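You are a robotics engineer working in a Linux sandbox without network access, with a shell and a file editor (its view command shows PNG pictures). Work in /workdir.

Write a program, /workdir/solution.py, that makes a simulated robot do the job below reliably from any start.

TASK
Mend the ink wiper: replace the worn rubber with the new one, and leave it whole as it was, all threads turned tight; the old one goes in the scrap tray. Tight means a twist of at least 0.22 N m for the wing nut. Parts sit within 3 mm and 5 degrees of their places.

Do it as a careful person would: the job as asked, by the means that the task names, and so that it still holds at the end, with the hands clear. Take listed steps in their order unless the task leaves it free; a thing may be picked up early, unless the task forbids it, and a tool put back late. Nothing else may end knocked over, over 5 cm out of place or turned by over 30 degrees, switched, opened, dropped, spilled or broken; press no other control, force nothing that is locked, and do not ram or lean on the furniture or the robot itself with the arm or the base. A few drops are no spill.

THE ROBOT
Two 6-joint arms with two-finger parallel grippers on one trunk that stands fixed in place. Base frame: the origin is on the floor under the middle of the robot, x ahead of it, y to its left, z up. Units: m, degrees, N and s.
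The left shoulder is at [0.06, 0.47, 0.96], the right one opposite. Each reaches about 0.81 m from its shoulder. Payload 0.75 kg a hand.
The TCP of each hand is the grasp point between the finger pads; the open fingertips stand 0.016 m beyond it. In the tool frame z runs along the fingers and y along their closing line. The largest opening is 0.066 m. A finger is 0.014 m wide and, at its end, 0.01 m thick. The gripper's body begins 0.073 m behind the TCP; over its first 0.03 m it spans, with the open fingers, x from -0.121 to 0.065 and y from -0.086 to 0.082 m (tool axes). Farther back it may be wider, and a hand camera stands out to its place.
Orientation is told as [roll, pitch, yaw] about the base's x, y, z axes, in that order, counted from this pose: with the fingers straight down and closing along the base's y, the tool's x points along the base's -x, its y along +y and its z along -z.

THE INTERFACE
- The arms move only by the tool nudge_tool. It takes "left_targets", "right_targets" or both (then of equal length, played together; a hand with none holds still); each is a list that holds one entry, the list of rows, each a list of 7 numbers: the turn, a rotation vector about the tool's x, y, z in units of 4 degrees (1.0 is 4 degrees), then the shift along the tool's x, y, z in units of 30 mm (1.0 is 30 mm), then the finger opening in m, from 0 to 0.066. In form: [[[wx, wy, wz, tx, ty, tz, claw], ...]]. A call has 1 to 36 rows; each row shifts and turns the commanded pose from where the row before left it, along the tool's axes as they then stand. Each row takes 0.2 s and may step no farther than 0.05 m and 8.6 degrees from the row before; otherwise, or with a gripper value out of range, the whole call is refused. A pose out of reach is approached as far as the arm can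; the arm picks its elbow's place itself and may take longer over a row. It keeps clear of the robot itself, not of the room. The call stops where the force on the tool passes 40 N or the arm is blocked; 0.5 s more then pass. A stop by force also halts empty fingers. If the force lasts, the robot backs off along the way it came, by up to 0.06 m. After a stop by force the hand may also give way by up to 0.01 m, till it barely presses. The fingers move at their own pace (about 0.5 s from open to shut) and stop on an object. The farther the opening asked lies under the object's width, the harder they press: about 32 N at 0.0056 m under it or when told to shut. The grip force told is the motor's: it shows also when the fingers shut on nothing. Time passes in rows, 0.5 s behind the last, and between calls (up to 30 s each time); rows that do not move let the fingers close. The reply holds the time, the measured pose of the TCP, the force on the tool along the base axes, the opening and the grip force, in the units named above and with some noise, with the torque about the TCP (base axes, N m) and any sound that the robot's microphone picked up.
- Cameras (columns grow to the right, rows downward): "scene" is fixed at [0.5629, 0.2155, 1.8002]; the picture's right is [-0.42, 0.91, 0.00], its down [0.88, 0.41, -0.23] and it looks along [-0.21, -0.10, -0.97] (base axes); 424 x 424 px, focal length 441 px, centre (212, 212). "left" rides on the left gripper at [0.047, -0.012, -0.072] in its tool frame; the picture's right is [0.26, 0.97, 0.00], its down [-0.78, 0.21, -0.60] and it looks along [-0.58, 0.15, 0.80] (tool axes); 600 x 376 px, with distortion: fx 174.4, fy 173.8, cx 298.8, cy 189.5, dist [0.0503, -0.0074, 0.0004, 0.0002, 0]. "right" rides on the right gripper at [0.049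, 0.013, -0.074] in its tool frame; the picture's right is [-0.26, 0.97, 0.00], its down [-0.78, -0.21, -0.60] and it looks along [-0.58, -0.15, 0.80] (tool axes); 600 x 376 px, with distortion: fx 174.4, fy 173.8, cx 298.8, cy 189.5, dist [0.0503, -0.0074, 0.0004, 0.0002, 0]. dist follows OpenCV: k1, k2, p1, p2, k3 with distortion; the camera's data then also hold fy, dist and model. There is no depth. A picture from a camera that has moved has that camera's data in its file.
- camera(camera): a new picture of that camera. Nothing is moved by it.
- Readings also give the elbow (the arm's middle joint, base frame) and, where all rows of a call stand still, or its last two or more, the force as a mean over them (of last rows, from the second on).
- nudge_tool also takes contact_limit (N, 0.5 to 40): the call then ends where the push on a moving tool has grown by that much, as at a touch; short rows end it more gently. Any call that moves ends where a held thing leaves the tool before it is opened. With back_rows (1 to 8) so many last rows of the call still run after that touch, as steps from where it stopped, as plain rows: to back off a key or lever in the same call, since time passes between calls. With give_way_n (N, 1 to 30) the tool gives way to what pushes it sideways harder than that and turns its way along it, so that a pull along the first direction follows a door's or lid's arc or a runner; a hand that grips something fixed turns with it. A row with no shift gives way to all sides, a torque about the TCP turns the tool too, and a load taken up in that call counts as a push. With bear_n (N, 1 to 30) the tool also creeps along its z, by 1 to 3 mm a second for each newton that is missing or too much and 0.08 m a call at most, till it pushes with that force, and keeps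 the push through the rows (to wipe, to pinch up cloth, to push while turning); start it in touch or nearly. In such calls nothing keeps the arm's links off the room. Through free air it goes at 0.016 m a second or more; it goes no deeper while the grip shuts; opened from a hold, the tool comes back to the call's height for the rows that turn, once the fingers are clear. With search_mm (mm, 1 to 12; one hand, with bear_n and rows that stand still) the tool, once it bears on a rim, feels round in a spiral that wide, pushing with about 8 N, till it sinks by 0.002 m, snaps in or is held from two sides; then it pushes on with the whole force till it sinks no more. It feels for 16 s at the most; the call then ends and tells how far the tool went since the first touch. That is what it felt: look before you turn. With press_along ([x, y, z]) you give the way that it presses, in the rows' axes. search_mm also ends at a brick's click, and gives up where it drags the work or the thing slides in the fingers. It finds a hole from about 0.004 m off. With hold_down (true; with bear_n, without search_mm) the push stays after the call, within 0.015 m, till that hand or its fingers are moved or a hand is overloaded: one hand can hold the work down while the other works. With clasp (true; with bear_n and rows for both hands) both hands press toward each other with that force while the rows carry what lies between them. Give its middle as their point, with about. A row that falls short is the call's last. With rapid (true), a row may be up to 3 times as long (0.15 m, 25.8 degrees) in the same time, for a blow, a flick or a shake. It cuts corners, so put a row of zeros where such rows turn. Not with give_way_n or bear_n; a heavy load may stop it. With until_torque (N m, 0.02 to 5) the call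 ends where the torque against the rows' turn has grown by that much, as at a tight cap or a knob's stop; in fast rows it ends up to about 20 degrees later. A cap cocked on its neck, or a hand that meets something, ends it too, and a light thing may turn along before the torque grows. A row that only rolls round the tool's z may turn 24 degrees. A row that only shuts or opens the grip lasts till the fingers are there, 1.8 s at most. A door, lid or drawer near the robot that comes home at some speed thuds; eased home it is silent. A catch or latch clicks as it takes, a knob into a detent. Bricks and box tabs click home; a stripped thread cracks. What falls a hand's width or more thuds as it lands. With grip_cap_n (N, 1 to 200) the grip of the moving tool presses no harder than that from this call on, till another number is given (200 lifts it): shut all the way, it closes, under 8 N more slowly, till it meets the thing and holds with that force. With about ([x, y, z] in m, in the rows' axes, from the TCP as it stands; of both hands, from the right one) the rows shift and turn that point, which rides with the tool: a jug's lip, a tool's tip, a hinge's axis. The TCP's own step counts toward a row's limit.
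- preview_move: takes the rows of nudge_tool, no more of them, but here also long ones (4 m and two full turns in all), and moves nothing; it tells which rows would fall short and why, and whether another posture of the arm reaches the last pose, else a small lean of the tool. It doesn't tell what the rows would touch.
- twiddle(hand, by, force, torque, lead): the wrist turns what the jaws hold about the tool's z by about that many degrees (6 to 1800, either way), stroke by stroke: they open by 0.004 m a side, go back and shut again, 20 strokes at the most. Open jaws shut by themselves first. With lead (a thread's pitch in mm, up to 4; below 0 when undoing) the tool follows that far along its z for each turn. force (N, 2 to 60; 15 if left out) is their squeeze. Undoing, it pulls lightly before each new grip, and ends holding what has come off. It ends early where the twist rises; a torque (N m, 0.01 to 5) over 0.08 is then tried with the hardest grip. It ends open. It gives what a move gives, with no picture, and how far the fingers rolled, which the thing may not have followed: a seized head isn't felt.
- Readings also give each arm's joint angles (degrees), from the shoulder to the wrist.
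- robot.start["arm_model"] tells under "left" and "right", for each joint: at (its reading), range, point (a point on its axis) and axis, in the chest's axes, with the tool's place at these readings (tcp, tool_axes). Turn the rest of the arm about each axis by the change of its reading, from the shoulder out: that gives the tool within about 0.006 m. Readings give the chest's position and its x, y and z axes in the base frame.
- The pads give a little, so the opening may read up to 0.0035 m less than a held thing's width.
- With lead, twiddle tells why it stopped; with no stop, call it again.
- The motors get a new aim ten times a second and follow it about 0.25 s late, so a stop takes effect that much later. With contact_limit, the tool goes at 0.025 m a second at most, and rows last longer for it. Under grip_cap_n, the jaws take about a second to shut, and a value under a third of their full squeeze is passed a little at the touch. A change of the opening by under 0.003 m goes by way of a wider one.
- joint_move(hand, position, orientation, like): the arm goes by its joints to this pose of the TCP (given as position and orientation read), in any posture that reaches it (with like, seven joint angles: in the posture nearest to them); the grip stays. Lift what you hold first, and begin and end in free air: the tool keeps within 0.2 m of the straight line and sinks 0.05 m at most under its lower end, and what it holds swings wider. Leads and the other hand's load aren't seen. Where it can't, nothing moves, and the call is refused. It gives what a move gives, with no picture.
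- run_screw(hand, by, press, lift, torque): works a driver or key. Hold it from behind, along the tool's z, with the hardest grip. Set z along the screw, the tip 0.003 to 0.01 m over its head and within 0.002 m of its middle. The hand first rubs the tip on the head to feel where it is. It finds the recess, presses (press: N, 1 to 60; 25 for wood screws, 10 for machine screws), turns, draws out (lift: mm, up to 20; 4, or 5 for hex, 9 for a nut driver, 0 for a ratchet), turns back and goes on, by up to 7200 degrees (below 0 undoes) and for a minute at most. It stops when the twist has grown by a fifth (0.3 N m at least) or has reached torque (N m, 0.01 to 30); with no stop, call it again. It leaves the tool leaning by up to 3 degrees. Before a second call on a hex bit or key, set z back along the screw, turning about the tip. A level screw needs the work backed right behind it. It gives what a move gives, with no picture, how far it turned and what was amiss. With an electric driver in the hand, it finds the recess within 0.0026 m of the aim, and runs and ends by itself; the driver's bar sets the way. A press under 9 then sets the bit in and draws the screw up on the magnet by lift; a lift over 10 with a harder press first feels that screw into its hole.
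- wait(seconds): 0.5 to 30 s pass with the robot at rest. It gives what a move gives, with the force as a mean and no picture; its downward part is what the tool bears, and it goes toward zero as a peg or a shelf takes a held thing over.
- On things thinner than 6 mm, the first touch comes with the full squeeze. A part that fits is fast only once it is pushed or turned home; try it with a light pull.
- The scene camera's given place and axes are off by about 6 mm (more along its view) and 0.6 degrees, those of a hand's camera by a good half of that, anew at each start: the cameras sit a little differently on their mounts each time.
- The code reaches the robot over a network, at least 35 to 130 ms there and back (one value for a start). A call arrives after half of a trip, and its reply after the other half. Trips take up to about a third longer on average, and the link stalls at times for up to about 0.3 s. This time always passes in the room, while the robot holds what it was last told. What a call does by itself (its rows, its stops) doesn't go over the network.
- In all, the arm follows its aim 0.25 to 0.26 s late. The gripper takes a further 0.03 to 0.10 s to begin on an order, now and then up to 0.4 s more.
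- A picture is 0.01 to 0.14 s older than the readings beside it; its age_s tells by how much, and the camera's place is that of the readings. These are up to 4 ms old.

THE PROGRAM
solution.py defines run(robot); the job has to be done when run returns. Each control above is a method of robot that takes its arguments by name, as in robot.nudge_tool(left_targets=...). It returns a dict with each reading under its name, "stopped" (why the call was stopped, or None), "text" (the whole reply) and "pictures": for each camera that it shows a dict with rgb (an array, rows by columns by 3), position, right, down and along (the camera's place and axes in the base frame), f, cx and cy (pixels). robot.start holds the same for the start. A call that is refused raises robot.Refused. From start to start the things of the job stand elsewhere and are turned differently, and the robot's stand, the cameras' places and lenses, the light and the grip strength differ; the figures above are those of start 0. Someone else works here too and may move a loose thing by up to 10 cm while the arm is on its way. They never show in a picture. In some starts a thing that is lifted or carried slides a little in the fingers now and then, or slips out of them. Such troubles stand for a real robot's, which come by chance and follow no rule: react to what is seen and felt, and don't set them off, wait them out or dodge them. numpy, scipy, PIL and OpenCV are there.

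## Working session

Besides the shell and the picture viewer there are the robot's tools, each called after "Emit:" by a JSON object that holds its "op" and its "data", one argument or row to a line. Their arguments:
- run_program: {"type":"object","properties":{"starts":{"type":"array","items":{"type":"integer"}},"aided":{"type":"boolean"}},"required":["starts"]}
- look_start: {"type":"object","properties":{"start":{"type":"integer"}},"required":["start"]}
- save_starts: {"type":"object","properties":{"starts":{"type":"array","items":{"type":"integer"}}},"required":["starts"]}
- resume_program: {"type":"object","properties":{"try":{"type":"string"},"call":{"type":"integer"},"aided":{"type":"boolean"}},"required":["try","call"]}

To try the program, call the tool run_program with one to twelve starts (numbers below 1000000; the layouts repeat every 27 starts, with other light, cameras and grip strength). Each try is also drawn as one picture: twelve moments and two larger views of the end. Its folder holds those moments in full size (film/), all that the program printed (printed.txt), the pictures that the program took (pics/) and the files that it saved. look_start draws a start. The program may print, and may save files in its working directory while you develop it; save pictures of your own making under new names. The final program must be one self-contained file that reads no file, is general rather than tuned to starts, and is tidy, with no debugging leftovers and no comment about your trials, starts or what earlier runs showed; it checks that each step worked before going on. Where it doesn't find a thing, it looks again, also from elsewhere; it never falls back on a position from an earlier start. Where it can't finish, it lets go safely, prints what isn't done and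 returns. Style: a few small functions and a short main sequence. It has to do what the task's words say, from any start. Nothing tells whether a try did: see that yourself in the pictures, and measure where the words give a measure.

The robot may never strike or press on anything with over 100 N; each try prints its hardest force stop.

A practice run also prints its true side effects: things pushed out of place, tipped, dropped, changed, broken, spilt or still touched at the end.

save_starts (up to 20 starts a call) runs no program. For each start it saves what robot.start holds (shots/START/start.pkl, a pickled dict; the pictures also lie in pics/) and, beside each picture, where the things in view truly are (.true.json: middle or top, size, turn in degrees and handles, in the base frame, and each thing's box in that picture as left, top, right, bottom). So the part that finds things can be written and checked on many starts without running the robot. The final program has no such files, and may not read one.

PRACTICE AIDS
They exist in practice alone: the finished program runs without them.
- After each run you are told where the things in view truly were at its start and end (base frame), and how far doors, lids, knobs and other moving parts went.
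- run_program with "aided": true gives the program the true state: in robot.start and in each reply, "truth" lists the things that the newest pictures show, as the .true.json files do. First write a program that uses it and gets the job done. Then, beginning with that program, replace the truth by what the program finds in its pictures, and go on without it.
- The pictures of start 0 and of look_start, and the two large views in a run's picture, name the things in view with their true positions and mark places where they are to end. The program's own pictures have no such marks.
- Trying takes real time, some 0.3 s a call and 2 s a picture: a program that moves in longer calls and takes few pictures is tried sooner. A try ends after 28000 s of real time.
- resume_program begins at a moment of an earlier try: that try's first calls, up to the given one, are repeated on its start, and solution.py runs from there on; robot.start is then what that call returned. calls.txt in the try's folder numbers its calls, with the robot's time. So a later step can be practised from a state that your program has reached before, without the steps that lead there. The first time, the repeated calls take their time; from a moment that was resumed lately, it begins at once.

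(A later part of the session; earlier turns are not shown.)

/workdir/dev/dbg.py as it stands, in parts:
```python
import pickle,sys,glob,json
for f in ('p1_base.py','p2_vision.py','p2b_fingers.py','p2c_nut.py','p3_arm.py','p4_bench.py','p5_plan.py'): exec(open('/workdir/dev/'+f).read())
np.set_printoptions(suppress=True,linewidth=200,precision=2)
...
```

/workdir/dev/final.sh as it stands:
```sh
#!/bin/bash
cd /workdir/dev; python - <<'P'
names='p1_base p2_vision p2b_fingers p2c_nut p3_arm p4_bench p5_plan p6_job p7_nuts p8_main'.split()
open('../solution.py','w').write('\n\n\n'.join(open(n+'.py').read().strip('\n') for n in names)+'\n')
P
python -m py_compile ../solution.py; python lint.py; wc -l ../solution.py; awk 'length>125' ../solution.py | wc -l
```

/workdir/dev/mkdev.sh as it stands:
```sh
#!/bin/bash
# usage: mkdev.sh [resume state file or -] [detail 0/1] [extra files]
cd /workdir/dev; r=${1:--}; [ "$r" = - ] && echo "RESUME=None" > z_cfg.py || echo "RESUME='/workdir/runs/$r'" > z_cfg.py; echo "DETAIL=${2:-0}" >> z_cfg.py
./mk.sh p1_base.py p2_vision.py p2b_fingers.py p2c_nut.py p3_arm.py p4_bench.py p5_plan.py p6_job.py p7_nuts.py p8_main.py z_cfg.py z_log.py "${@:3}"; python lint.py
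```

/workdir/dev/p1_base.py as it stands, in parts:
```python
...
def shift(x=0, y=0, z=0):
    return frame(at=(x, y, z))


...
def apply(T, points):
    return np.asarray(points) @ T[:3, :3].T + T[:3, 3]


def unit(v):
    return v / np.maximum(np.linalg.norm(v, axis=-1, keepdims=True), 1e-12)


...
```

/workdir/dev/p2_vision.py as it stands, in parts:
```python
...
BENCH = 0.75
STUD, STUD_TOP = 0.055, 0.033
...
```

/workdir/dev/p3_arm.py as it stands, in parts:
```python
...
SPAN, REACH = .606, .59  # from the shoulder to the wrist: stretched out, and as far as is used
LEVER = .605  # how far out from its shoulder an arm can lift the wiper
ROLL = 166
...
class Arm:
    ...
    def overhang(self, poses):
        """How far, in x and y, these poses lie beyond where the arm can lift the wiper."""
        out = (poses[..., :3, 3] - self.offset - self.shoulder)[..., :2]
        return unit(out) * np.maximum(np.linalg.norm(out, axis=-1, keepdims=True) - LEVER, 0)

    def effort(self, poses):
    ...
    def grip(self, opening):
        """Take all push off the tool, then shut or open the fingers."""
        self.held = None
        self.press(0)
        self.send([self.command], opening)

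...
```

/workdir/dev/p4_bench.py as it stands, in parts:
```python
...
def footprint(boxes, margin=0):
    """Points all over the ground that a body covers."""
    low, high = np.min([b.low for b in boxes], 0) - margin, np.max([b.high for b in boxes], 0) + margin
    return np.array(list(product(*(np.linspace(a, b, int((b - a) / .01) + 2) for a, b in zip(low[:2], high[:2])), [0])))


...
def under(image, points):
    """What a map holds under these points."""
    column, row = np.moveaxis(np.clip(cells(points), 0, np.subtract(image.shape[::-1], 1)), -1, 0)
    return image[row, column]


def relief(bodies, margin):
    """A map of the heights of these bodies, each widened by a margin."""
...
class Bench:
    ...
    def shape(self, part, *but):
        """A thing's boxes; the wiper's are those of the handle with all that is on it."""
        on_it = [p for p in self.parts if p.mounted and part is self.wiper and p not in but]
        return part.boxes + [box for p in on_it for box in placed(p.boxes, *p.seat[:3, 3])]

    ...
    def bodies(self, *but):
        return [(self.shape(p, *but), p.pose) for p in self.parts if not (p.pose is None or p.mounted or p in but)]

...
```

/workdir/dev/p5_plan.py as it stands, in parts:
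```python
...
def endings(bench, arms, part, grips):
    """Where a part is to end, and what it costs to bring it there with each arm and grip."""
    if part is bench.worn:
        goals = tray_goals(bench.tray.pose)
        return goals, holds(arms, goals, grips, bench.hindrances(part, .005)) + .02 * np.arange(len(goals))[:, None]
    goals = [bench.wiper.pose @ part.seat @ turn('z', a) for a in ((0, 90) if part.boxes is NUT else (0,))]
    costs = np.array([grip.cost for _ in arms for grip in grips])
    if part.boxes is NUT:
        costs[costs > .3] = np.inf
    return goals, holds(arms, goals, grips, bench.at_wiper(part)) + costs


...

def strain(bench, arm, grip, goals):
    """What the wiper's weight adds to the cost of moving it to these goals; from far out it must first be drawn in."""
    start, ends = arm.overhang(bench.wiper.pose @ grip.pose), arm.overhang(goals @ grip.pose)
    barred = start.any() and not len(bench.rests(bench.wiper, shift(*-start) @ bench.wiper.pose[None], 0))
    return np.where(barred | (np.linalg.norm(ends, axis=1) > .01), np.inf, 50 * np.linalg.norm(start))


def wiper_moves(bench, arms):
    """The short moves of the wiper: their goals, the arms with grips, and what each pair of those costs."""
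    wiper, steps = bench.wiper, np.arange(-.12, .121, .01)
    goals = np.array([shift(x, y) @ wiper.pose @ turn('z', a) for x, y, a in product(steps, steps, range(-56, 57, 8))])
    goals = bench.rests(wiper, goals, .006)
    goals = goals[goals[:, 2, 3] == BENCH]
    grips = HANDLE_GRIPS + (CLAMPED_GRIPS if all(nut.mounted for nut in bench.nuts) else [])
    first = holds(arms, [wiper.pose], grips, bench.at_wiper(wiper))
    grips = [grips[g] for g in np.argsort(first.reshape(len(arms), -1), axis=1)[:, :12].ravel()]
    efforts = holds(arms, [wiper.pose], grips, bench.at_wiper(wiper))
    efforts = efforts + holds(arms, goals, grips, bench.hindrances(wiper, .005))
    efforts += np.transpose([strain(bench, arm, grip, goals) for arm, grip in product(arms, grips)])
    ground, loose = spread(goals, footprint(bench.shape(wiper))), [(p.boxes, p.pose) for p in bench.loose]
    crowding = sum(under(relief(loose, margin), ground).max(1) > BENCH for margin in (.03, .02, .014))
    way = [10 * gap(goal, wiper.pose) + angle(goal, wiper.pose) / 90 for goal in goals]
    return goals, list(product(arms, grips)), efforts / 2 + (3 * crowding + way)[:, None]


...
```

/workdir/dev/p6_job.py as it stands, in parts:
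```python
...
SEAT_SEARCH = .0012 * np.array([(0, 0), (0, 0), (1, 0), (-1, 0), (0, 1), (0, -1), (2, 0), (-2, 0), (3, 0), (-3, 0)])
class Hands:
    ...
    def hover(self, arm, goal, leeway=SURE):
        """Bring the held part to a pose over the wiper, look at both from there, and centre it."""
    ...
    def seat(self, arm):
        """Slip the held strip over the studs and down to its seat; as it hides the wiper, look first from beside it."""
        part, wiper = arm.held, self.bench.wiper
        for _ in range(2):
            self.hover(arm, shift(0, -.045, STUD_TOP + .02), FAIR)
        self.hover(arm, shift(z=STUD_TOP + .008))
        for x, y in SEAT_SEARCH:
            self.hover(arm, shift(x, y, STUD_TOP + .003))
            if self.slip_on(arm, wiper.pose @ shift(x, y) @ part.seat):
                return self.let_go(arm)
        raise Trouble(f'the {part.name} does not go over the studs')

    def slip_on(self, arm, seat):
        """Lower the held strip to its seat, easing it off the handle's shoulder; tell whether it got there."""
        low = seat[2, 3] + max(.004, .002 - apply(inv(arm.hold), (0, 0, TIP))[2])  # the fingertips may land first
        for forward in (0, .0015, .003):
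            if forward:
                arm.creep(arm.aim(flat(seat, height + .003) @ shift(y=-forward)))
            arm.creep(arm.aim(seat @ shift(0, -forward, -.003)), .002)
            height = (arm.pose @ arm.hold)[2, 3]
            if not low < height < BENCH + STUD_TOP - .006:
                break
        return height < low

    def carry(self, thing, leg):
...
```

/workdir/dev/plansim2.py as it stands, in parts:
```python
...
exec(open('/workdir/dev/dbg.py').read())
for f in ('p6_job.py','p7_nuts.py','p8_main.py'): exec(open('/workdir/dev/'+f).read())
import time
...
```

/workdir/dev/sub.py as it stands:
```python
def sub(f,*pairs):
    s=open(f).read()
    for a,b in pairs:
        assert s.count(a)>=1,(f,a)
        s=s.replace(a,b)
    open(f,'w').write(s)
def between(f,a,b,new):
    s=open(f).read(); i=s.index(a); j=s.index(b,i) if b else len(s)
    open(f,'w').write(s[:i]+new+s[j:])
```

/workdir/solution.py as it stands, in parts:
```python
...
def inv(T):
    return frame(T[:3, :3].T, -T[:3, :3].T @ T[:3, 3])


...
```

```bash
cd /workdir/dev; python - <<'P'
from sub import *
sub('p6_job.py',
('''        self.hover(arm, shift(z=STUD_TOP + .008))
        for x, y in SEAT_SEARCH:
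''','''        beside = wiper.pose
        self.hover(arm, shift(z=STUD_TOP + .008))
        for x, y in SEAT_SEARCH + ((inv(wiper.pose) @ beside)[0, 3] / 2, 0):  # midway between the two views
'''),
('''        return height < low
''','''        return height < max(low, BENCH + .017)
'''))
sub('p5_plan.py',
('''    costs = np.array([grip.cost for _ in arms for grip in grips])
''','''    costs = np.array([grip.cost for _ in arms for grip in grips]) * (3 if part is bench.new else 1)
'''))
P
./final.sh; (OMP_NUM_THREADS=1 timeout 420 python plansim2.py 1 0.01 0 0 1 2 3 4 5 6 7 8 9 10 11 12 > s1.txt 2>&1 &  OMP_NUM_THREADS=1 timeout 420 python plansim2.py 1 0.01 0 13 14 15 16 17 18 19 20 21 22 23 24 25 26 > s2.txt 2>&1; wait); cat s1.txt s2.txt | cut -c1-250
```

```text
undefined set()
unused [] []
1898 ../solution.py
0
1_0 L5 GOOD 0 14 W:l0.4(112,32) Ul0.0 Ul0.0 bar:l0.5 old:l1.1 new:l0.0S bar:l0.4S nut:l0.0Sl0.0 nut:l0.0Sl0.2 old:l1.1 old:r1.1 W:l0.4(112,32) OK home 4,1 [19s]
1_2 L7 GOOD 0 11 Ul0.0 W:l0.4(14,0) Ul2.3 bar:l1.1 old:r1.1 new:l0.0S bar:l1.1S nut:l0.0Sl0.0 nut:l0.0Sl2.5 OK home 11,1 [10s]
1_16 L3 GOOD 0 10 Ul0.0 Ur0.0 bar:l0.0 old:r0.4 new:l0.0S bar:l0.0S nut:l0.0Sl0.0 nut:r0.0Sr0.0 OK home 0,0 [12s]
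1_21 L0 GOOD 0 12 W:l0.8(124,0) Ul0.0 Ur0.0 bar:l0.0 old:r0.0 new:l0.0S bar:l0.0S nut:l0.0Sl0.0 nut:r0.0Sr0.0 W:l0.8(124,0) OK home 2,0 [21s]
1_22 L2 GOOD 0 13 new:l0.7 W:l0.8(85,0) Ul0.0 Ur0.0 bar:l0.4 old:r0.0 new:l0.0S bar:l0.4S nut:l0.0Sl0.0 nut:r0.0Sr0.0 W:l0.8(85,0) OK home 3,1 [16s]
1_23 L5 GOOD 1 14 W:l0.8(104,24) Ul0.7 Ul1.7 bar:l1.1 !noway worn rubber bar:l1.7 old:l1.1 old:r1.7 new:l0.0S bar:l1.4S nut:l0.0Sl0.8 nut:l0.0Sl1.5 W:l0.8(104,24) OK home 2,0 [60s]
1_24 L6 GOOD 0 10 Ul0.0 Ur0.3 bar:l0.4 old:r0.4 new:l0.5S bar:l0.4S nut:l0.0Sl0.0 nut:r0.0Sr0.2 OK home 0,0 [14s]
1_25 L8 GOOD 0 10 Ur0.0 Ur0.0 bar:r0.0 old:r0.0 new:l0.8S bar:r0.0S nut:r0.0Sr0.0 nut:r0.0Sr0.0 OK home 0,0 [11s]
1_26 L9 GOOD 0 14 W:l3.4(57,24) Ul0.0 Ul0.7 bar:l1.1 W:l0.8(61,16) old:r1.1 W:l0.8(61,8) new:l0.7S bar:l1.1S nut:l0.0Sl0.0 nut:l0.0Sl0.1 W:l0.4(72,32) OK home 9,1 [13s]
1_27 L11 GOOD 0 12 W:l0.4(128,16) Ul0.0 Ur0.0 bar:l0.3 old:r0.4 new:l0.0S bar:l0.4S nut:l0.0Sl0.0 nut:r0.0Sr0.1 W:l0.4(128,16) OK home 4,1 [13s]
1_28 L12 GOOD 0 11 Ur0.0 Ur0.0 bar:r0.0 old:r0.0 new:r1.8 new:r0.0S bar:r0.0S nut:r0.0Sr0.0 nut:r0.0Sr0.0 OK home 0,0 [15s]
1_32 L5 GOOD 0 15 new:l0.6 W:l0.4(73,32) Ul0.0 Ul0.0 bar:l0.8 old:l3.0 new:l0.0S bar:l0.8S nut:l0.0Sl0.0 nut:l0.0Sl0.0 old:l1.1 old:r1.1 W:l0.0(73,32) OK home 1,0 [21s]
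1_33 L7 GOOD 0 13 W:l0.0(32,8) Ul0.0 Ul1.6 bar:l1.1 old:r1.1 new:l0.0S bar:l1.1S nut:l0.0Sl0.0 W:l0.8(45,16) nut:l0.0Sl0.0 W:l0.0(58,8) OK home 3,1 [14s]
1_34 L11 GOOD 0 12 W:l0.4(122,24) Ul0.0 Ur0.2 bar:l0.0 old:r0.4 new:l0.0S bar:l0.0S nut:l0.0Sl0.0 nut:r0.0Sr0.3 W:l0.4(122,24) OK home 7,2 [16s]
1_38 L7 GOOD 0 12 Ul0.0 Ul0.9 bar:l1.1 old:r1.1 new:l0.0S bar:l1.1S W:l0.8(14,8) nut:l0.0Sl0.0 nut:l0.0Sl0.3 W:l0.0(22,8) OK home 10,0 [12s]
1_41 L1 GOOD 0 13 W:l0.0(50,16) Ul0.0 Ur0.0 bar:l0.0 old:r0.0 new:l0.0 new:l0.0S bar:l0.0S nut:l0.0Sl0.0 nut:r0.0Sr0.1 W:l0.0(50,16) OK home 6,0 [24s]
1_42 L4 GOOD 0 10 Ul0.0 Ur0.7 bar:l0.8 old:r0.4 new:l0.0S bar:l0.4S nut:l0.0Sl0.0 nut:r0.0Sr0.2 OK home 0,0 [7s]
1_43 L7 GOOD 0 13 W:l0.0(32,8) W:l0.0(10,0) Ul0.0 Ul0.5 bar:l1.1 old:r1.1 new:l0.0S bar:l0.8S nut:l0.0Sl0.0 nut:l0.0Sl0.7 W:l0.0(36,8) OK home 4,5 [11s]
1_44 L10 GOOD 0 12 W:l0.0(67,0) Ul0.0 Ul0.0 bar:l0.0 old:r0.8 new:l0.0S bar:l0.0S nut:l0.0Sl0.0 nut:l0.0Sl0.0 W:l0.0(63,0) OK home 5,1 [9s]
1_53 L2 GOOD 0 13 W:l1.1(92,16) Ul0.0 Ur0.0 bar:l0.0 old:r0.0 new:l1.4 new:l0.0S bar:l0.0S nut:l0.0Sl0.0 nut:r0.0Sr0.0 W:r0.8(92,16) OK home 6,0 [16s]
1_54 L9 FAIL 14 11 W:l3.4(57,24) Ul0.0 Ul0.3 bar:l1.1 W:l1.1(100,16) old:r0.8 new:l1.0S bar:l1.1S nut:l0.0Sl0.2 !noway wing nut !noway wing nut !noway wing nut !noway wing nut !noway wing nut !noway wing nut !noway wing nut !noway wing nut !noway win
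2_0 L5 GOOD 0 15 new:l0.0 new:l0.0 W:l0.4(51,16) Ul0.0 Ul0.3 bar:l0.0 old:l0.8 old:r1.1 new:l0.0S bar:l0.0S nut:l0.0Sl0.0 nut:l0.0Sl0.5 W:l0.4(61,16) OK home 11,0 [18s]
2_2 L7 GOOD 0 12 W:l0.0(22,0) Ul0.0 Ul0.6 bar:l1.1 old:r1.1 new:l0.0S bar:l1.1S nut:l0.0Sl0.0 nut:l0.0Sl0.7 W:l0.0(22,0) OK home 2,0 [10s]
2_16 L3 GOOD 0 10 Ul0.0 Ur0.0 bar:l0.3 old:r0.0 new:l0.0S bar:l0.0S nut:l0.0Sl0.0 nut:r0.0Sr0.0 OK home 0,0 [11s]
1_17 L21 GOOD 0 12 W:r0.4(117,8) Ul0.0 Ur0.0 bar:r0.0 old:r0.0 new:l0.0S bar:r0.0S nut:l0.0Sl0.0 nut:r0.0Sr0.0 W:r0.4(117,8) OK home 3,2 [15s]
1_18 L24 GOOD 0 12 W:l0.0(78,0) Ul0.0 Ur0.0 bar:l0.3 old:r0.4 new:l0.0S bar:l0.0S nut:l0.0Sl0.0 nut:r0.0Sr0.0 W:l0.0(78,0) OK home 2,4 [14s]
1_19 L25 GOOD 0 12 W:l0.4(144,16) Ul0.0 Ur0.0 bar:l0.0 old:r0.4 new:l0.0S bar:l0.0S nut:l0.0Sl0.0 nut:r0.0Sr0.0 W:l0.4(144,16) OK home 2,1 [14s]
1_20 L26 GOOD 0 12 W:r0.0(120,16) Ur0.0 Ur0.0 bar:r0.0 old:r0.0 new:r0.8S bar:r0.0S nut:r0.0Sr0.0 nut:r0.0Sr0.0 W:r0.0(120,16) OK home 3,1 [16s]
1_29 L15 GOOD 0 12 W:r0.0(108,0) Ul0.0 Ur0.0 bar:l0.0 old:r0.0 new:l0.0S bar:l0.0S nut:l0.0Sl0.0 nut:r0.0Sr0.0 W:r0.4(108,0) OK home 5,0 [21s]
1_30 L18 GOOD 0 12 Ur0.0 Ur0.0 bar:r0.0 W:r0.0(81,0) old:r0.0 new:l0.0S bar:r0.0S nut:r0.0Sl0.0 nut:r0.0Sr0.0 W:r0.0(81,0) OK home 5,1 [16s]
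1_31 L26 GOOD 0 12 W:r0.0(120,24) Ur0.0 Ur0.0 bar:r0.0 old:r0.0 new:r0.8S bar:r0.0S nut:r0.0Sr0.0 nut:r0.0Sr0.0 W:r0.0(120,24) OK home 3,0 [15s]
1_35 L13 GOOD 0 12 W:l0.0(72,40) Ul0.0 Ur0.0 bar:l0.0 old:r0.8 new:l0.0S bar:l0.0S nut:l0.0Sl0.0 nut:r0.0Sr0.0 W:l0.0(72,40) OK home 5,1 [14s]
1_36 L19 GOOD 0 10 Ul0.2 Ul0.7 bar:l0.0 old:r1.1 new:l0.0S bar:l0.0S nut:l0.0Sl0.1 nut:l0.0Sl0.7 OK home 0,0 [16s]
1_37 L22 GOOD 0 12 W:l0.4(63,16) Ul0.0 Ur0.0 bar:l0.0 old:r0.0 new:l0.0S bar:l0.0S nut:l0.0Sl0.0 nut:r0.0Sr0.0 W:l0.4(63,16) OK home 2,1 [18s]
1_39 L15 GOOD 0 12 W:r0.0(81,0) Ul0.0 Ur0.0 bar:r0.0 old:r0.0 new:l0.0S bar:r0.0S nut:l0.0Sl0.0 nut:r0.0Sr0.0 W:r0.0(81,0) OK home 2,2 [20s]
1_40 L18 GOOD 0 12 W:r0.0(76,16) Ul0.0 Ur0.0 bar:r0.0 old:r0.0 new:l0.0S bar:r0.0S nut:l0.0Sl0.0 nut:r0.0Sr0.0 W:r0.0(76,16) OK home 2,1 [18s]
1_45 L13 GOOD 0 12 W:l0.0(50,40) Ul0.0 Ur0.0 bar:l0.0 old:r0.8 new:l0.0S bar:l0.0S nut:l0.0Sl0.0 nut:r0.0Sr0.0 W:l0.0(50,40) OK home 6,0 [15s]
1_46 L14 GOOD 0 10 Ul0.0 Ur0.0 bar:l0.4 old:r0.4 new:l0.0S bar:l0.0S nut:l0.0Sl0.0 nut:r0.0Sr0.0 OK home 0,0 [13s]
1_47 L16 GOOD 0 12 W:l0.4(51,0) Ul0.0 Ur0.0 bar:l0.0 old:r0.0 new:l0.0S bar:l0.0S nut:l0.0Sl0.0 nut:r0.0Sr0.0 W:l0.4(51,0) OK home 6,0 [22s]
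1_48 L17 GOOD 0 12 W:l0.0(149,16) Ul0.0 Ur0.0 bar:l0.0 old:r0.0 new:l0.0S bar:l0.0S nut:l0.0Sl0.0 nut:r0.0Sr0.0 W:l0.0(149,16) OK home 0,1 [18s]
1_49 L19 GOOD 0 10 Ul0.0 Ul0.1 bar:l0.0 old:r1.1 new:l0.0S bar:l0.0S nut:l0.0Sl0.0 nut:l0.0Sl0.0 OK home 0,0 [12s]
1_50 L20 GOOD 0 12 W:l0.0(85,0) Ul0.0 Ur0.0 bar:l0.0 old:r0.0 new:l0.0S bar:l0.0S nut:l0.0Sl0.0 nut:r0.0Sr0.0 W:l0.0(85,0) OK home 2,1 [19s]
1_51 L22 GOOD 0 12 W:l0.4(85,0) Ul0.0 Ur0.0 bar:l0.4 old:r0.0 new:l0.0S bar:l0.4S nut:l0.0Sl0.0 nut:r0.0Sr0.0 W:l0.4(85,0) OK home 8,1 [16s]
1_52 L23 GOOD 0 10 Ur0.0 Ur0.0 bar:r0.0 old:r0.0 new:l1.1S bar:r0.0S nut:r0.0Sr0.0 nut:r0.0Sr0.0 OK home 0,0 [13s]
1_55 L18 GOOD 0 12 W:r0.0(117,0) Ul0.0 Ur0.0 bar:r0.0 old:r0.0 new:l0.0S bar:r0.0S nut:l0.0Sl0.0 nut:r0.0Sr0.0 W:r0.0(117,0) OK home 5,3 [28s]
2_17 L21 GOOD 0 12 W:r0.0(98,8) Ul0.0 Ur0.0 bar:r0.0 old:r0.0 new:l0.4S bar:r0.0S nut:l0.0Sl0.4 nut:r0.0Sr0.0 W:r0.0(98,8) OK home 3,0 [14s]
2_18 L24 GOOD 0 12 W:l0.0(106,0) Ul0.0 Ur0.0 bar:l0.0 old:r0.0 new:l0.0S bar:l0.0S nut:l0.0Sl0.0 nut:r0.0Sr0.0 W:l0.0(106,0) OK home 8,2 [15s]
2_19 L25 GOOD 0 12 W:l0.4(102,48) Ul0.0 Ul0.4 bar:l0.0 old:r1.1 new:l0.0S bar:l0.0S nut:l0.0Sl0.0 nut:l0.0Sl0.4 W:l0.4(102,48) OK home 2,1 [11s]
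2_20 L26 GOOD 0 12 W:r0.0(120,16) Ur0.0 Ur0.0 bar:r0.0 old:r0.0 new:r0.8S bar:r0.0S nut:r0.0Sr0.0 nut:r0.0Sr0.0 W:r0.0(120,16) OK home 1,0 [14s]
```

```bash
cd /workdir/dev; grep 1_54 s1.txt | cut -c1-900; cat simhook.py; python - <<'P'
import cv2
im=cv2.imread('/workdir/dev/simfail_1_54.png'); import numpy as np
cv2.imwrite('/workdir/dev/a.png',cv2.resize(np.ascontiguousarray(np.rot90(im,1)),None,fx=1.6,fy=1.6))
P
```

```text
1_54 L9 FAIL 14 11 W:l3.4(57,24) Ul0.0 Ul0.3 bar:l1.1 W:l1.1(100,16) old:r0.8 new:l1.0S bar:l1.1S nut:l0.0Sl0.2 !noway wing nut !noway wing nut !noway wing nut !noway wing nut !noway wing nut !noway wing nut !noway wing nut !noway wing nut !noway wing nut !noway wing nut !noway wing nut !noway wing nut !noway wing nut !noway wing nut Stopped: the work on the wing nut keeps  home 78,37 [31s]
```

View /workdir/dev/a.png

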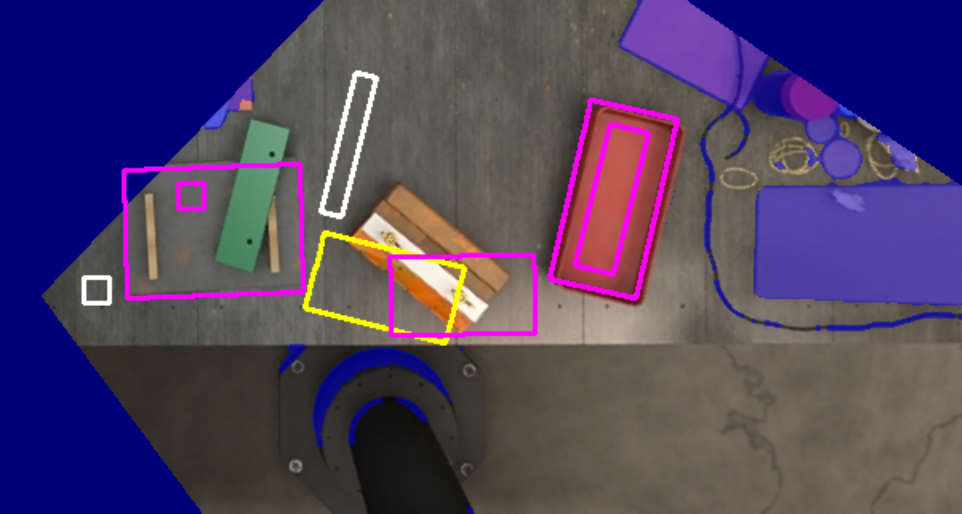

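```bash
cd /workdir/dev; python - <<'P'
from sub import *
sub('p3_arm.py',("LEVER = .605","LEVER = .615"),
('''        """How far, in x and y, these poses lie beyond where the arm can lift the wiper."""
''','''        """How far, in x and y, the wiper must be drawn in from these poses of the tool before it can be lifted."""
'''),
('''        return unit(out) * np.maximum(np.linalg.norm(out, axis=-1, keepdims=True) - LEVER, 0)
''','''        excess = np.linalg.norm(out, axis=-1, keepdims=True) - LEVER
        return unit(out) * (excess + .01) * (excess > 0)
'''))
between('p5_plan.py','def strain(','def wiper_moves','''def strain(bench, arm, grip, goals):
    """What the wiper's weight adds to the cost of moving it to these goals with one arm and grip."""
    wiper, draw = bench.wiper, arm.overhang(bench.wiper.pose @ grip.pose)
    ground = apply(shift(*-draw) @ wiper.pose, footprint(bench.shape(wiper)))
    barred = draw.any() and under(relief(bench.bodies(wiper), 0), ground).max() > BENCH
    return np.where(barred | arm.overhang(goals @ grip.pose).any(1), np.inf, 50 * np.linalg.norm(draw))


''')
P
./final.sh; (OMP_NUM_THREADS=1 timeout 400 python plansim2.py 1 0.012 0 9 > s1.txt 2>&1 &  OMP_NUM_THREADS=1 timeout 400 python plansim2.py 11 0.012 0.1 5 7 9 > s2.txt 2>&1; wait); cat s1.txt s2.txt | cut -c1-230
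```

```text
undefined set()
unused [] []
1900 ../solution.py
0
1_26 L9 GOOD 0 14 W:l3.4(64,32) Ul0.0 Ul0.6 bar:l1.1 W:l1.1(70,0) old:r1.1 W:l0.8(61,0) new:l0.7S bar:l1.1S nut:l0.0Sl0.0 nut:l0.0Sl0.4 W:l0.4(67,32) OK home 9,1 [15s]
1_54 L9 GOOD 0 14 W:l3.4(57,24) Ul0.0 Ul0.3 bar:l1.1 W:l1.1(100,16) old:r0.8 W:l1.1(100,0) new:l0.7S bar:l1.1S nut:l0.0Sl0.0 nut:l0.0Sl0.1 W:l0.4(71,32) OK home 5,3 [15s]
2_26 L9 GOOD 0 13 W:l3.4(54,40) Ul0.0 Ul1.3 bar:l1.1 old:r1.1 new:l0.7S bar:l0.8S W:l0.4(40,0) nut:l0.0Sl0.0 nut:l0.0Sl0.2 W:l0.5(64,40) OK home 16,1 [14s]
2_54 L9 GOOD 0 12 W:l0.0(41,32) Ul0.0 Ul0.8 bar:l0.8 old:r1.1 new:l0.7S bar:l0.8S nut:l0.0Sl0.0 nut:l0.0Sl0.5 W:l0.0(41,32) OK home 6,1 [12s]
3_26 L9 GOOD 0 15 W:l3.4(63,8) Ul0.0 Ul0.4 bar:l1.4 W:l3.8(64,32) old:r1.1 W:l0.4(50,0) new:l0.0S bar:l1.1S nut:l0.0Sl0.0 nut:l0.0Sl0.2 W:l0.5(64,48) W:l3.4(22,0) OK home 2,4 [15s]
3_54 L9 GOOD 0 14 W:l3.4(54,8) Ul0.1 Ul0.8 bar:l1.4 W:l3.8(64,24) old:r1.1 W:l0.8(50,0) new:l0.7S bar:l1.4S nut:l0.0Sl0.0 nut:l0.0Sl0.5 W:l0.0(58,32) OK home 24,0 [15s]
4_26 L9 GOOD 0 12 W:l0.8(72,24) Ul0.4 Ur1.2 bar:l0.7 old:r0.8 new:l0.3S bar:l0.7S nut:l0.0Sl0.4 nut:r0.0Sr0.8 W:l0.8(72,24) OK home 4,1 [12s]
4_54 L9 GOOD 0 12 W:l3.4(45,24) Ul0.0 Ul0.7 bar:l0.8 old:r1.1 new:l0.7S bar:l0.8S nut:l0.0Sl0.0 nut:l0.0Sl0.6 W:l0.4(45,16) OK home 6,4 [11s]
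5_26 L9 GOOD 0 14 W:l3.4(42,24) Ul0.0 Ul0.3 bar:l1.4 W:l1.1(73,16) old:r1.1 W:l0.8(71,0) new:l0.7S bar:l1.1S nut:l0.0Sl0.0 nut:l0.0Sl0.4 W:l0.0(63,40) OK home 6,1 [13s]
5_54 L9 GOOD 1 15 W:l3.7(100,48) Ul0.5 Ur0.7 bar:l0.8 old:r0.8 !noway new rubber bar:l2.0 new:l1.1 new:l0.5S bar:l2.0S nut:l0.0Sl0.6 nut:r0.0Sr0.5 W:l1.1(100,24) W:l3.4(0,24) OK home 3,3 [84s]
6_26 L9 GOOD 0 12 W:l0.4(41,16) Ul0.0 Ul0.5 bar:l1.1 old:r1.1 new:l0.0S bar:l1.1S nut:l0.0Sl0.0 nut:l0.0Sl0.8 W:l0.4(41,16) OK home 4,1 [11s]
6_54 L9 GOOD 1 16 W:l3.8(106,40) Ul0.4 Ur0.8 bar:l0.8 old:r0.8 !noway new rubber W:l1.1(20,0) new:l0.3S bar:l0.8S nut:l0.0Sl0.0 W:l0.8(91,8) nut:r0.6 nut:l1.1 nut:l0.0Sl0.5 W:l0.5(63,32) OK home 10,2 [28s]
7_26 L9 GOOD 1 16 W:l3.4(78,40) Ul0.0 !a wing nut is out of reach nut:l0.0 Ur2.3 bar:l1.4 old:r0.8 new:l0.3S bar:l1.1S nut:l0.0Sl0.0 W:l0.8(100,8) nut:r0.6 nut:l1.1 nut:l0.0Sl0.2 W:l0.0(50,32) OK home 12,1 [15s]
7_54 L9 GOOD 0 14 W:l3.4(50,32) Ul0.0 Ul0.4 bar:l1.1 W:l0.4(51,8) old:r1.1 W:l0.8(51,0) new:l0.7S bar:l1.1S nut:l0.0Sl0.0 nut:l0.0Sl0.4 W:l0.0(63,40) OK home 6,1 [14s]
8_26 L9 GOOD 0 13 W:l3.4(72,40) Ul0.1 Ur1.9 bar:l0.8 old:r0.8 new:l0.3S bar:l0.8S nut:l0.0Sl0.0 nut:r0.0Sr0.9 W:l1.1(72,16) W:l3.4(0,24) OK home 5,2 [15s]
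8_54 L9 GOOD 0 12 W:l3.8(86,32) Ul0.1 Ur1.2 bar:l0.8 old:r0.8 new:l0.3S bar:l0.7S nut:l0.0Sl0.3 nut:r0.0Sr0.7 W:l1.1(86,16) OK home 4,14 [14s]
9_26 L9 GOOD 0 14 W:l3.4(50,16) Ul0.1 Ul0.5 bar:l1.1 W:l3.8(64,32) old:r1.1 W:l0.8(61,0) new:l0.7S bar:l1.1S nut:l0.0Sl0.0 nut:l0.0Sl0.0 W:l0.4(81,48) OK home 16,4 [16s]
9_54 L9 GOOD 1 17 W:r1.1(78,32) Ul0.8 Ur0.6 bar:l0.8 old:r0.8 !noway new rubber W:l1.1(30,8) new:l0.3S bar:l0.8S nut:l0.0Sl0.0 W:l0.8(80,8) nut:r0.6 nut:r0.6 nut:l1.1 nut:l0.0Sl0.4 W:l0.4(57,24) OK home 29,5 [80s]
11_0 L5 GOOD 0 15 new:l0.0 W:l0.4(58,0) Ul0.0 Ul0.0 bar:l0.8 old:l0.8 new:l0.0S bar:l0.8S (moved) nut:l0.0Sl0.0 nut:l0.0Sl0.1 old:l0.8 old:r1.7 W:l0.4(58,0) OK home 8,1 [22s]
11_2 L7 GOOD 0 13 W:l0.0(28,8) Ul0.0 W:l0.4(10,8) Ul3.0 bar:l0.8 old:r1.1 new:l0.0S (moved) bar:l1.7S nut:l0.0Sl0.0 nut:l0.0Sl0.9 W:l0.0(36,16) OK home 4,3 [11s]
11_23 L5 GOOD 1 14 W:l0.4(92,24) Ul0.7 Ul0.3 bar:l1.1 !noway worn rubber bar:l1.4 old:l0.8 old:r2.0 (moved) new:l0.0S bar:l1.4S nut:l0.0Sl1.1 nut:l0.0Sl0.5 W:l0.4(92,24) OK home 7,0 [55s]
11_26 L9 GOOD 0 16 W:l3.4(54,40) W:l0.0(30,0) Ul0.0 Ul0.3 bar:l0.8 (moved) W:l0.4(51,8) old:r1.1 W:l0.4(50,0) new:l0.7S bar:l1.4S nut:l0.0Sl0.0 nut:l0.0Sl0.1 W:l0.0(67,40) W:l3.4(22,8) OK home 8,1 [15s]
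11_32 L5 GOOD 0 15 W:l0.0(117,32) Ul0.2 Ul0.0 (moved) bar:l0.0 old:l0.8 new:l0.0S bar:l0.0S nut:l0.0Sl0.1 nut:l0.6 (moved) nut:l0.0Sl0.0 old:l1.1 old:r0.8 W:l0.0(117,32) OK home 5,3 [18s]
11_33 L7 GOOD 0 12 W:l0.0(22,8) Ul0.0 Ul1.3 bar:l1.1 old:r1.1 new:l0.0S bar:l1.1S nut:l0.0Sl0.0 nut:l0.0Sl0.7 W:l0.0(22,8) OK home 3,0 [11s]
11_38 L7 GOOD 0 13 W:l0.0(41,16) Ul0.0 W:l0.4(10,8) Ul0.7 bar:l1.1 old:r1.1 new:l0.0S bar:l1.1S nut:l0.0Sl0.0 nut:l0.0Sl0.8 W:l0.0(32,8) OK home 6,0 [13s]
11_43 L7 GOOD 0 14 W:l0.0(28,0) Ul0.0 Ul0.7 bar:l1.1 W:l0.4(30,8) old:r1.1 new:l0.0S W:l0.4(20,8) bar:l0.8S nut:l0.0Sl0.0 nut:l0.0Sl2.8 W:l0.0(22,0) OK home 2,1 [12s]
11_54 L9 GOOD 0 12 W:l3.4(85,48) Ul0.1 (moved) Ur0.6 bar:l0.8 old:r0.8 new:l0.3S bar:l0.7S nut:l0.0Sl0.1 nut:r0.0Sr0.8 W:l1.1(85,24) OK home 3,21 [13s]
12_0 L5 GOOD 0 14 W:l0.4(126,32) Ul0.3 Ul0.2 bar:l0.5 old:l0.8 new:l0.0S bar:l0.4S nut:l0.0Sl0.0 nut:l0.0Sl0.4 old:l1.1 old:r1.1 W:l0.4(126,32) OK home 2,0 [19s]
12_2 L7 GOOD 0 16 W:l0.4(72,8) Ul0.0 Ul0.0 bar:l1.1 W:l0.8(71,8) W:l0.8(10,8) old:r1.1 new:l0.0S bar:l1.1S nut:l0.0Sl0.0 W:l0.8(70,0) (moved) nut:l0.6 nut:l0.0Sl0.0 W:l0.4(67,8) OK home 3,2 [13s]
12_23 L5 GOOD 0 14 W:l0.0(85,32) Ul0.5 Ul0.2 bar:l0.8 old:l0.8 new:l0.0S bar:l0.8S nut:l0.0Sl0.4 nut:l0.0Sl0.2 old:l0.8 old:r1.1 W:l0.0(85,32) OK home 8,4 [19s]
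12_26 L9 GOOD 1 13 W:l3.8(78,32) Ul0.3 Ur0.3 bar:l0.8 old:r0.4 !noway new rubber bar:l1.0 new:l0.3S bar:l0.8S nut:l0.0Sl0.3 nut:r0.0Sr0.5 W:l0.8(86,32) OK home 9,2 [17s]
12_32 L5 GOOD 0 15 new:l0.0 W:l1.1(73,0) Ul0.0 Ul0.7 bar:l1.0 old:l1.1 old:l2.0 old:r2.0 new:l0.0S bar:l0.8S nut:l0.0Sl0.0 nut:l0.0Sl0.8 W:l0.8(73,0) OK home 1,3 [22s]
12_33 L7 GOOD 0 12 W:l0.0(20,8) Ul0.0 Ul0.7 bar:l1.1 old:r1.1 new:l0.0S bar:l0.8S (moved) nut:l0.0Sl0.0 nut:l0.0Sl0.4 W:l0.0(20,8) OK home 4,1 [11s]
12_38 L7 GOOD 0 16 W:l0.4(71,0) Ul0.0 (moved) Ul0.0 bar:l1.1 W:l0.4(54,16) W:l0.4(10,0) old:r1.1 new:l0.0S W:l0.4(40,0) bar:l1.1S nut:l0.6 nut:l0.0Sl0.0 nut:l0.0Sl0.0 W:l0.4(72,8) OK home 4,3 [14s]
12_43 L7 GOOD 0 12 W:l0.0(32,16) Ul0.0 Ul0.4 bar:l0.8 old:r1.1 new:l0.0S bar:l0.8S nut:l0.0Sl0.0 nut:l0.0Sl0.5 W:l0.0(32,16) OK home 6,2 [10s]
12_54 L9 GOOD 0 13 W:l3.4(45,32) W:l0.0(10,0) Ul0.0 Ul0.8 bar:l1.1 old:r1.1 new:l0.7S bar:l1.1S nut:l0.0Sl0.0 nut:l0.0Sl0.7 W:l0.5(54,32) OK home 9,0 [14s]
13_0 L5 GOOD 0 14 W:l0.4(124,40) Ul0.3 Ul0.0 bar:l0.8 old:l0.8 new:l0.0S bar:l0.8S (moved) nut:l0.0Sl0.4 nut:l0.0Sl0.3 old:l0.7 old:r1.4 W:l0.4(124,40) OK home 2,1 [20s]
13_2 L7 GOOD 0 13 W:l0.0(32,0) Ul0.0 (moved) Ul0.7 bar:l1.1 old:r1.1 new:l0.0S bar:l1.1S (moved) nut:l1.1 (moved) nut:l0.0Sl0.0 nut:l0.0Sl0.7 W:l0.0(32,0) OK home 5,1 [11s]
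13_23 L5 GOOD 0 13 new:l1.3 (moved) W:l0.8(122,8) Ul0.0 Ul0.2 bar:l1.1 old:r1.1 new:l0.8S bar:l0.8S nut:l0.0Sl0.0 nut:l0.0Sl0.2 W:l0.4(122,8) OK home 7,1 [12s]
13_26 L9 GOOD 0 13 W:l3.8(106,40) Ul0.7 Ur0.7 bar:l0.8 (moved) old:r0.8 new:l0.8 new:l0.4S bar:l0.8S nut:l0.0Sl0.6 nut:r0.0Sr0.6 W:l0.8(108,32) OK home 11,6 [15s]
13_32 L5 GOOD 0 14 W:l0.8(120,24) Ul0.0 (moved) Ul0.0 (moved) bar:l0.5 old:l1.1 new:l0.0S bar:l0.4S (moved) nut:l0.0Sl0.1 nut:l0.0Sl0.0 old:l1.1 old:r1.1 W:l0.4(120,24) OK home 1,1 [18s]
13_33 L7 GOOD 0 12 W:l0.0(22,0) Ul0.0 Ul1.4 (moved) bar:l0.8 old:r1.1 new:l0.0S bar:l0.8S (moved) nut:l0.0Sl0.0 nut:l0.0Sl1.6 W:l0.0(22,0) OK home 3,4 [11s]
```

```bash
cd /workdir/dev; mkdir -p old/v36; cp p*.py old/v36/; ./mkdev.sh
```

```text
undefined set()
unused [] []
```

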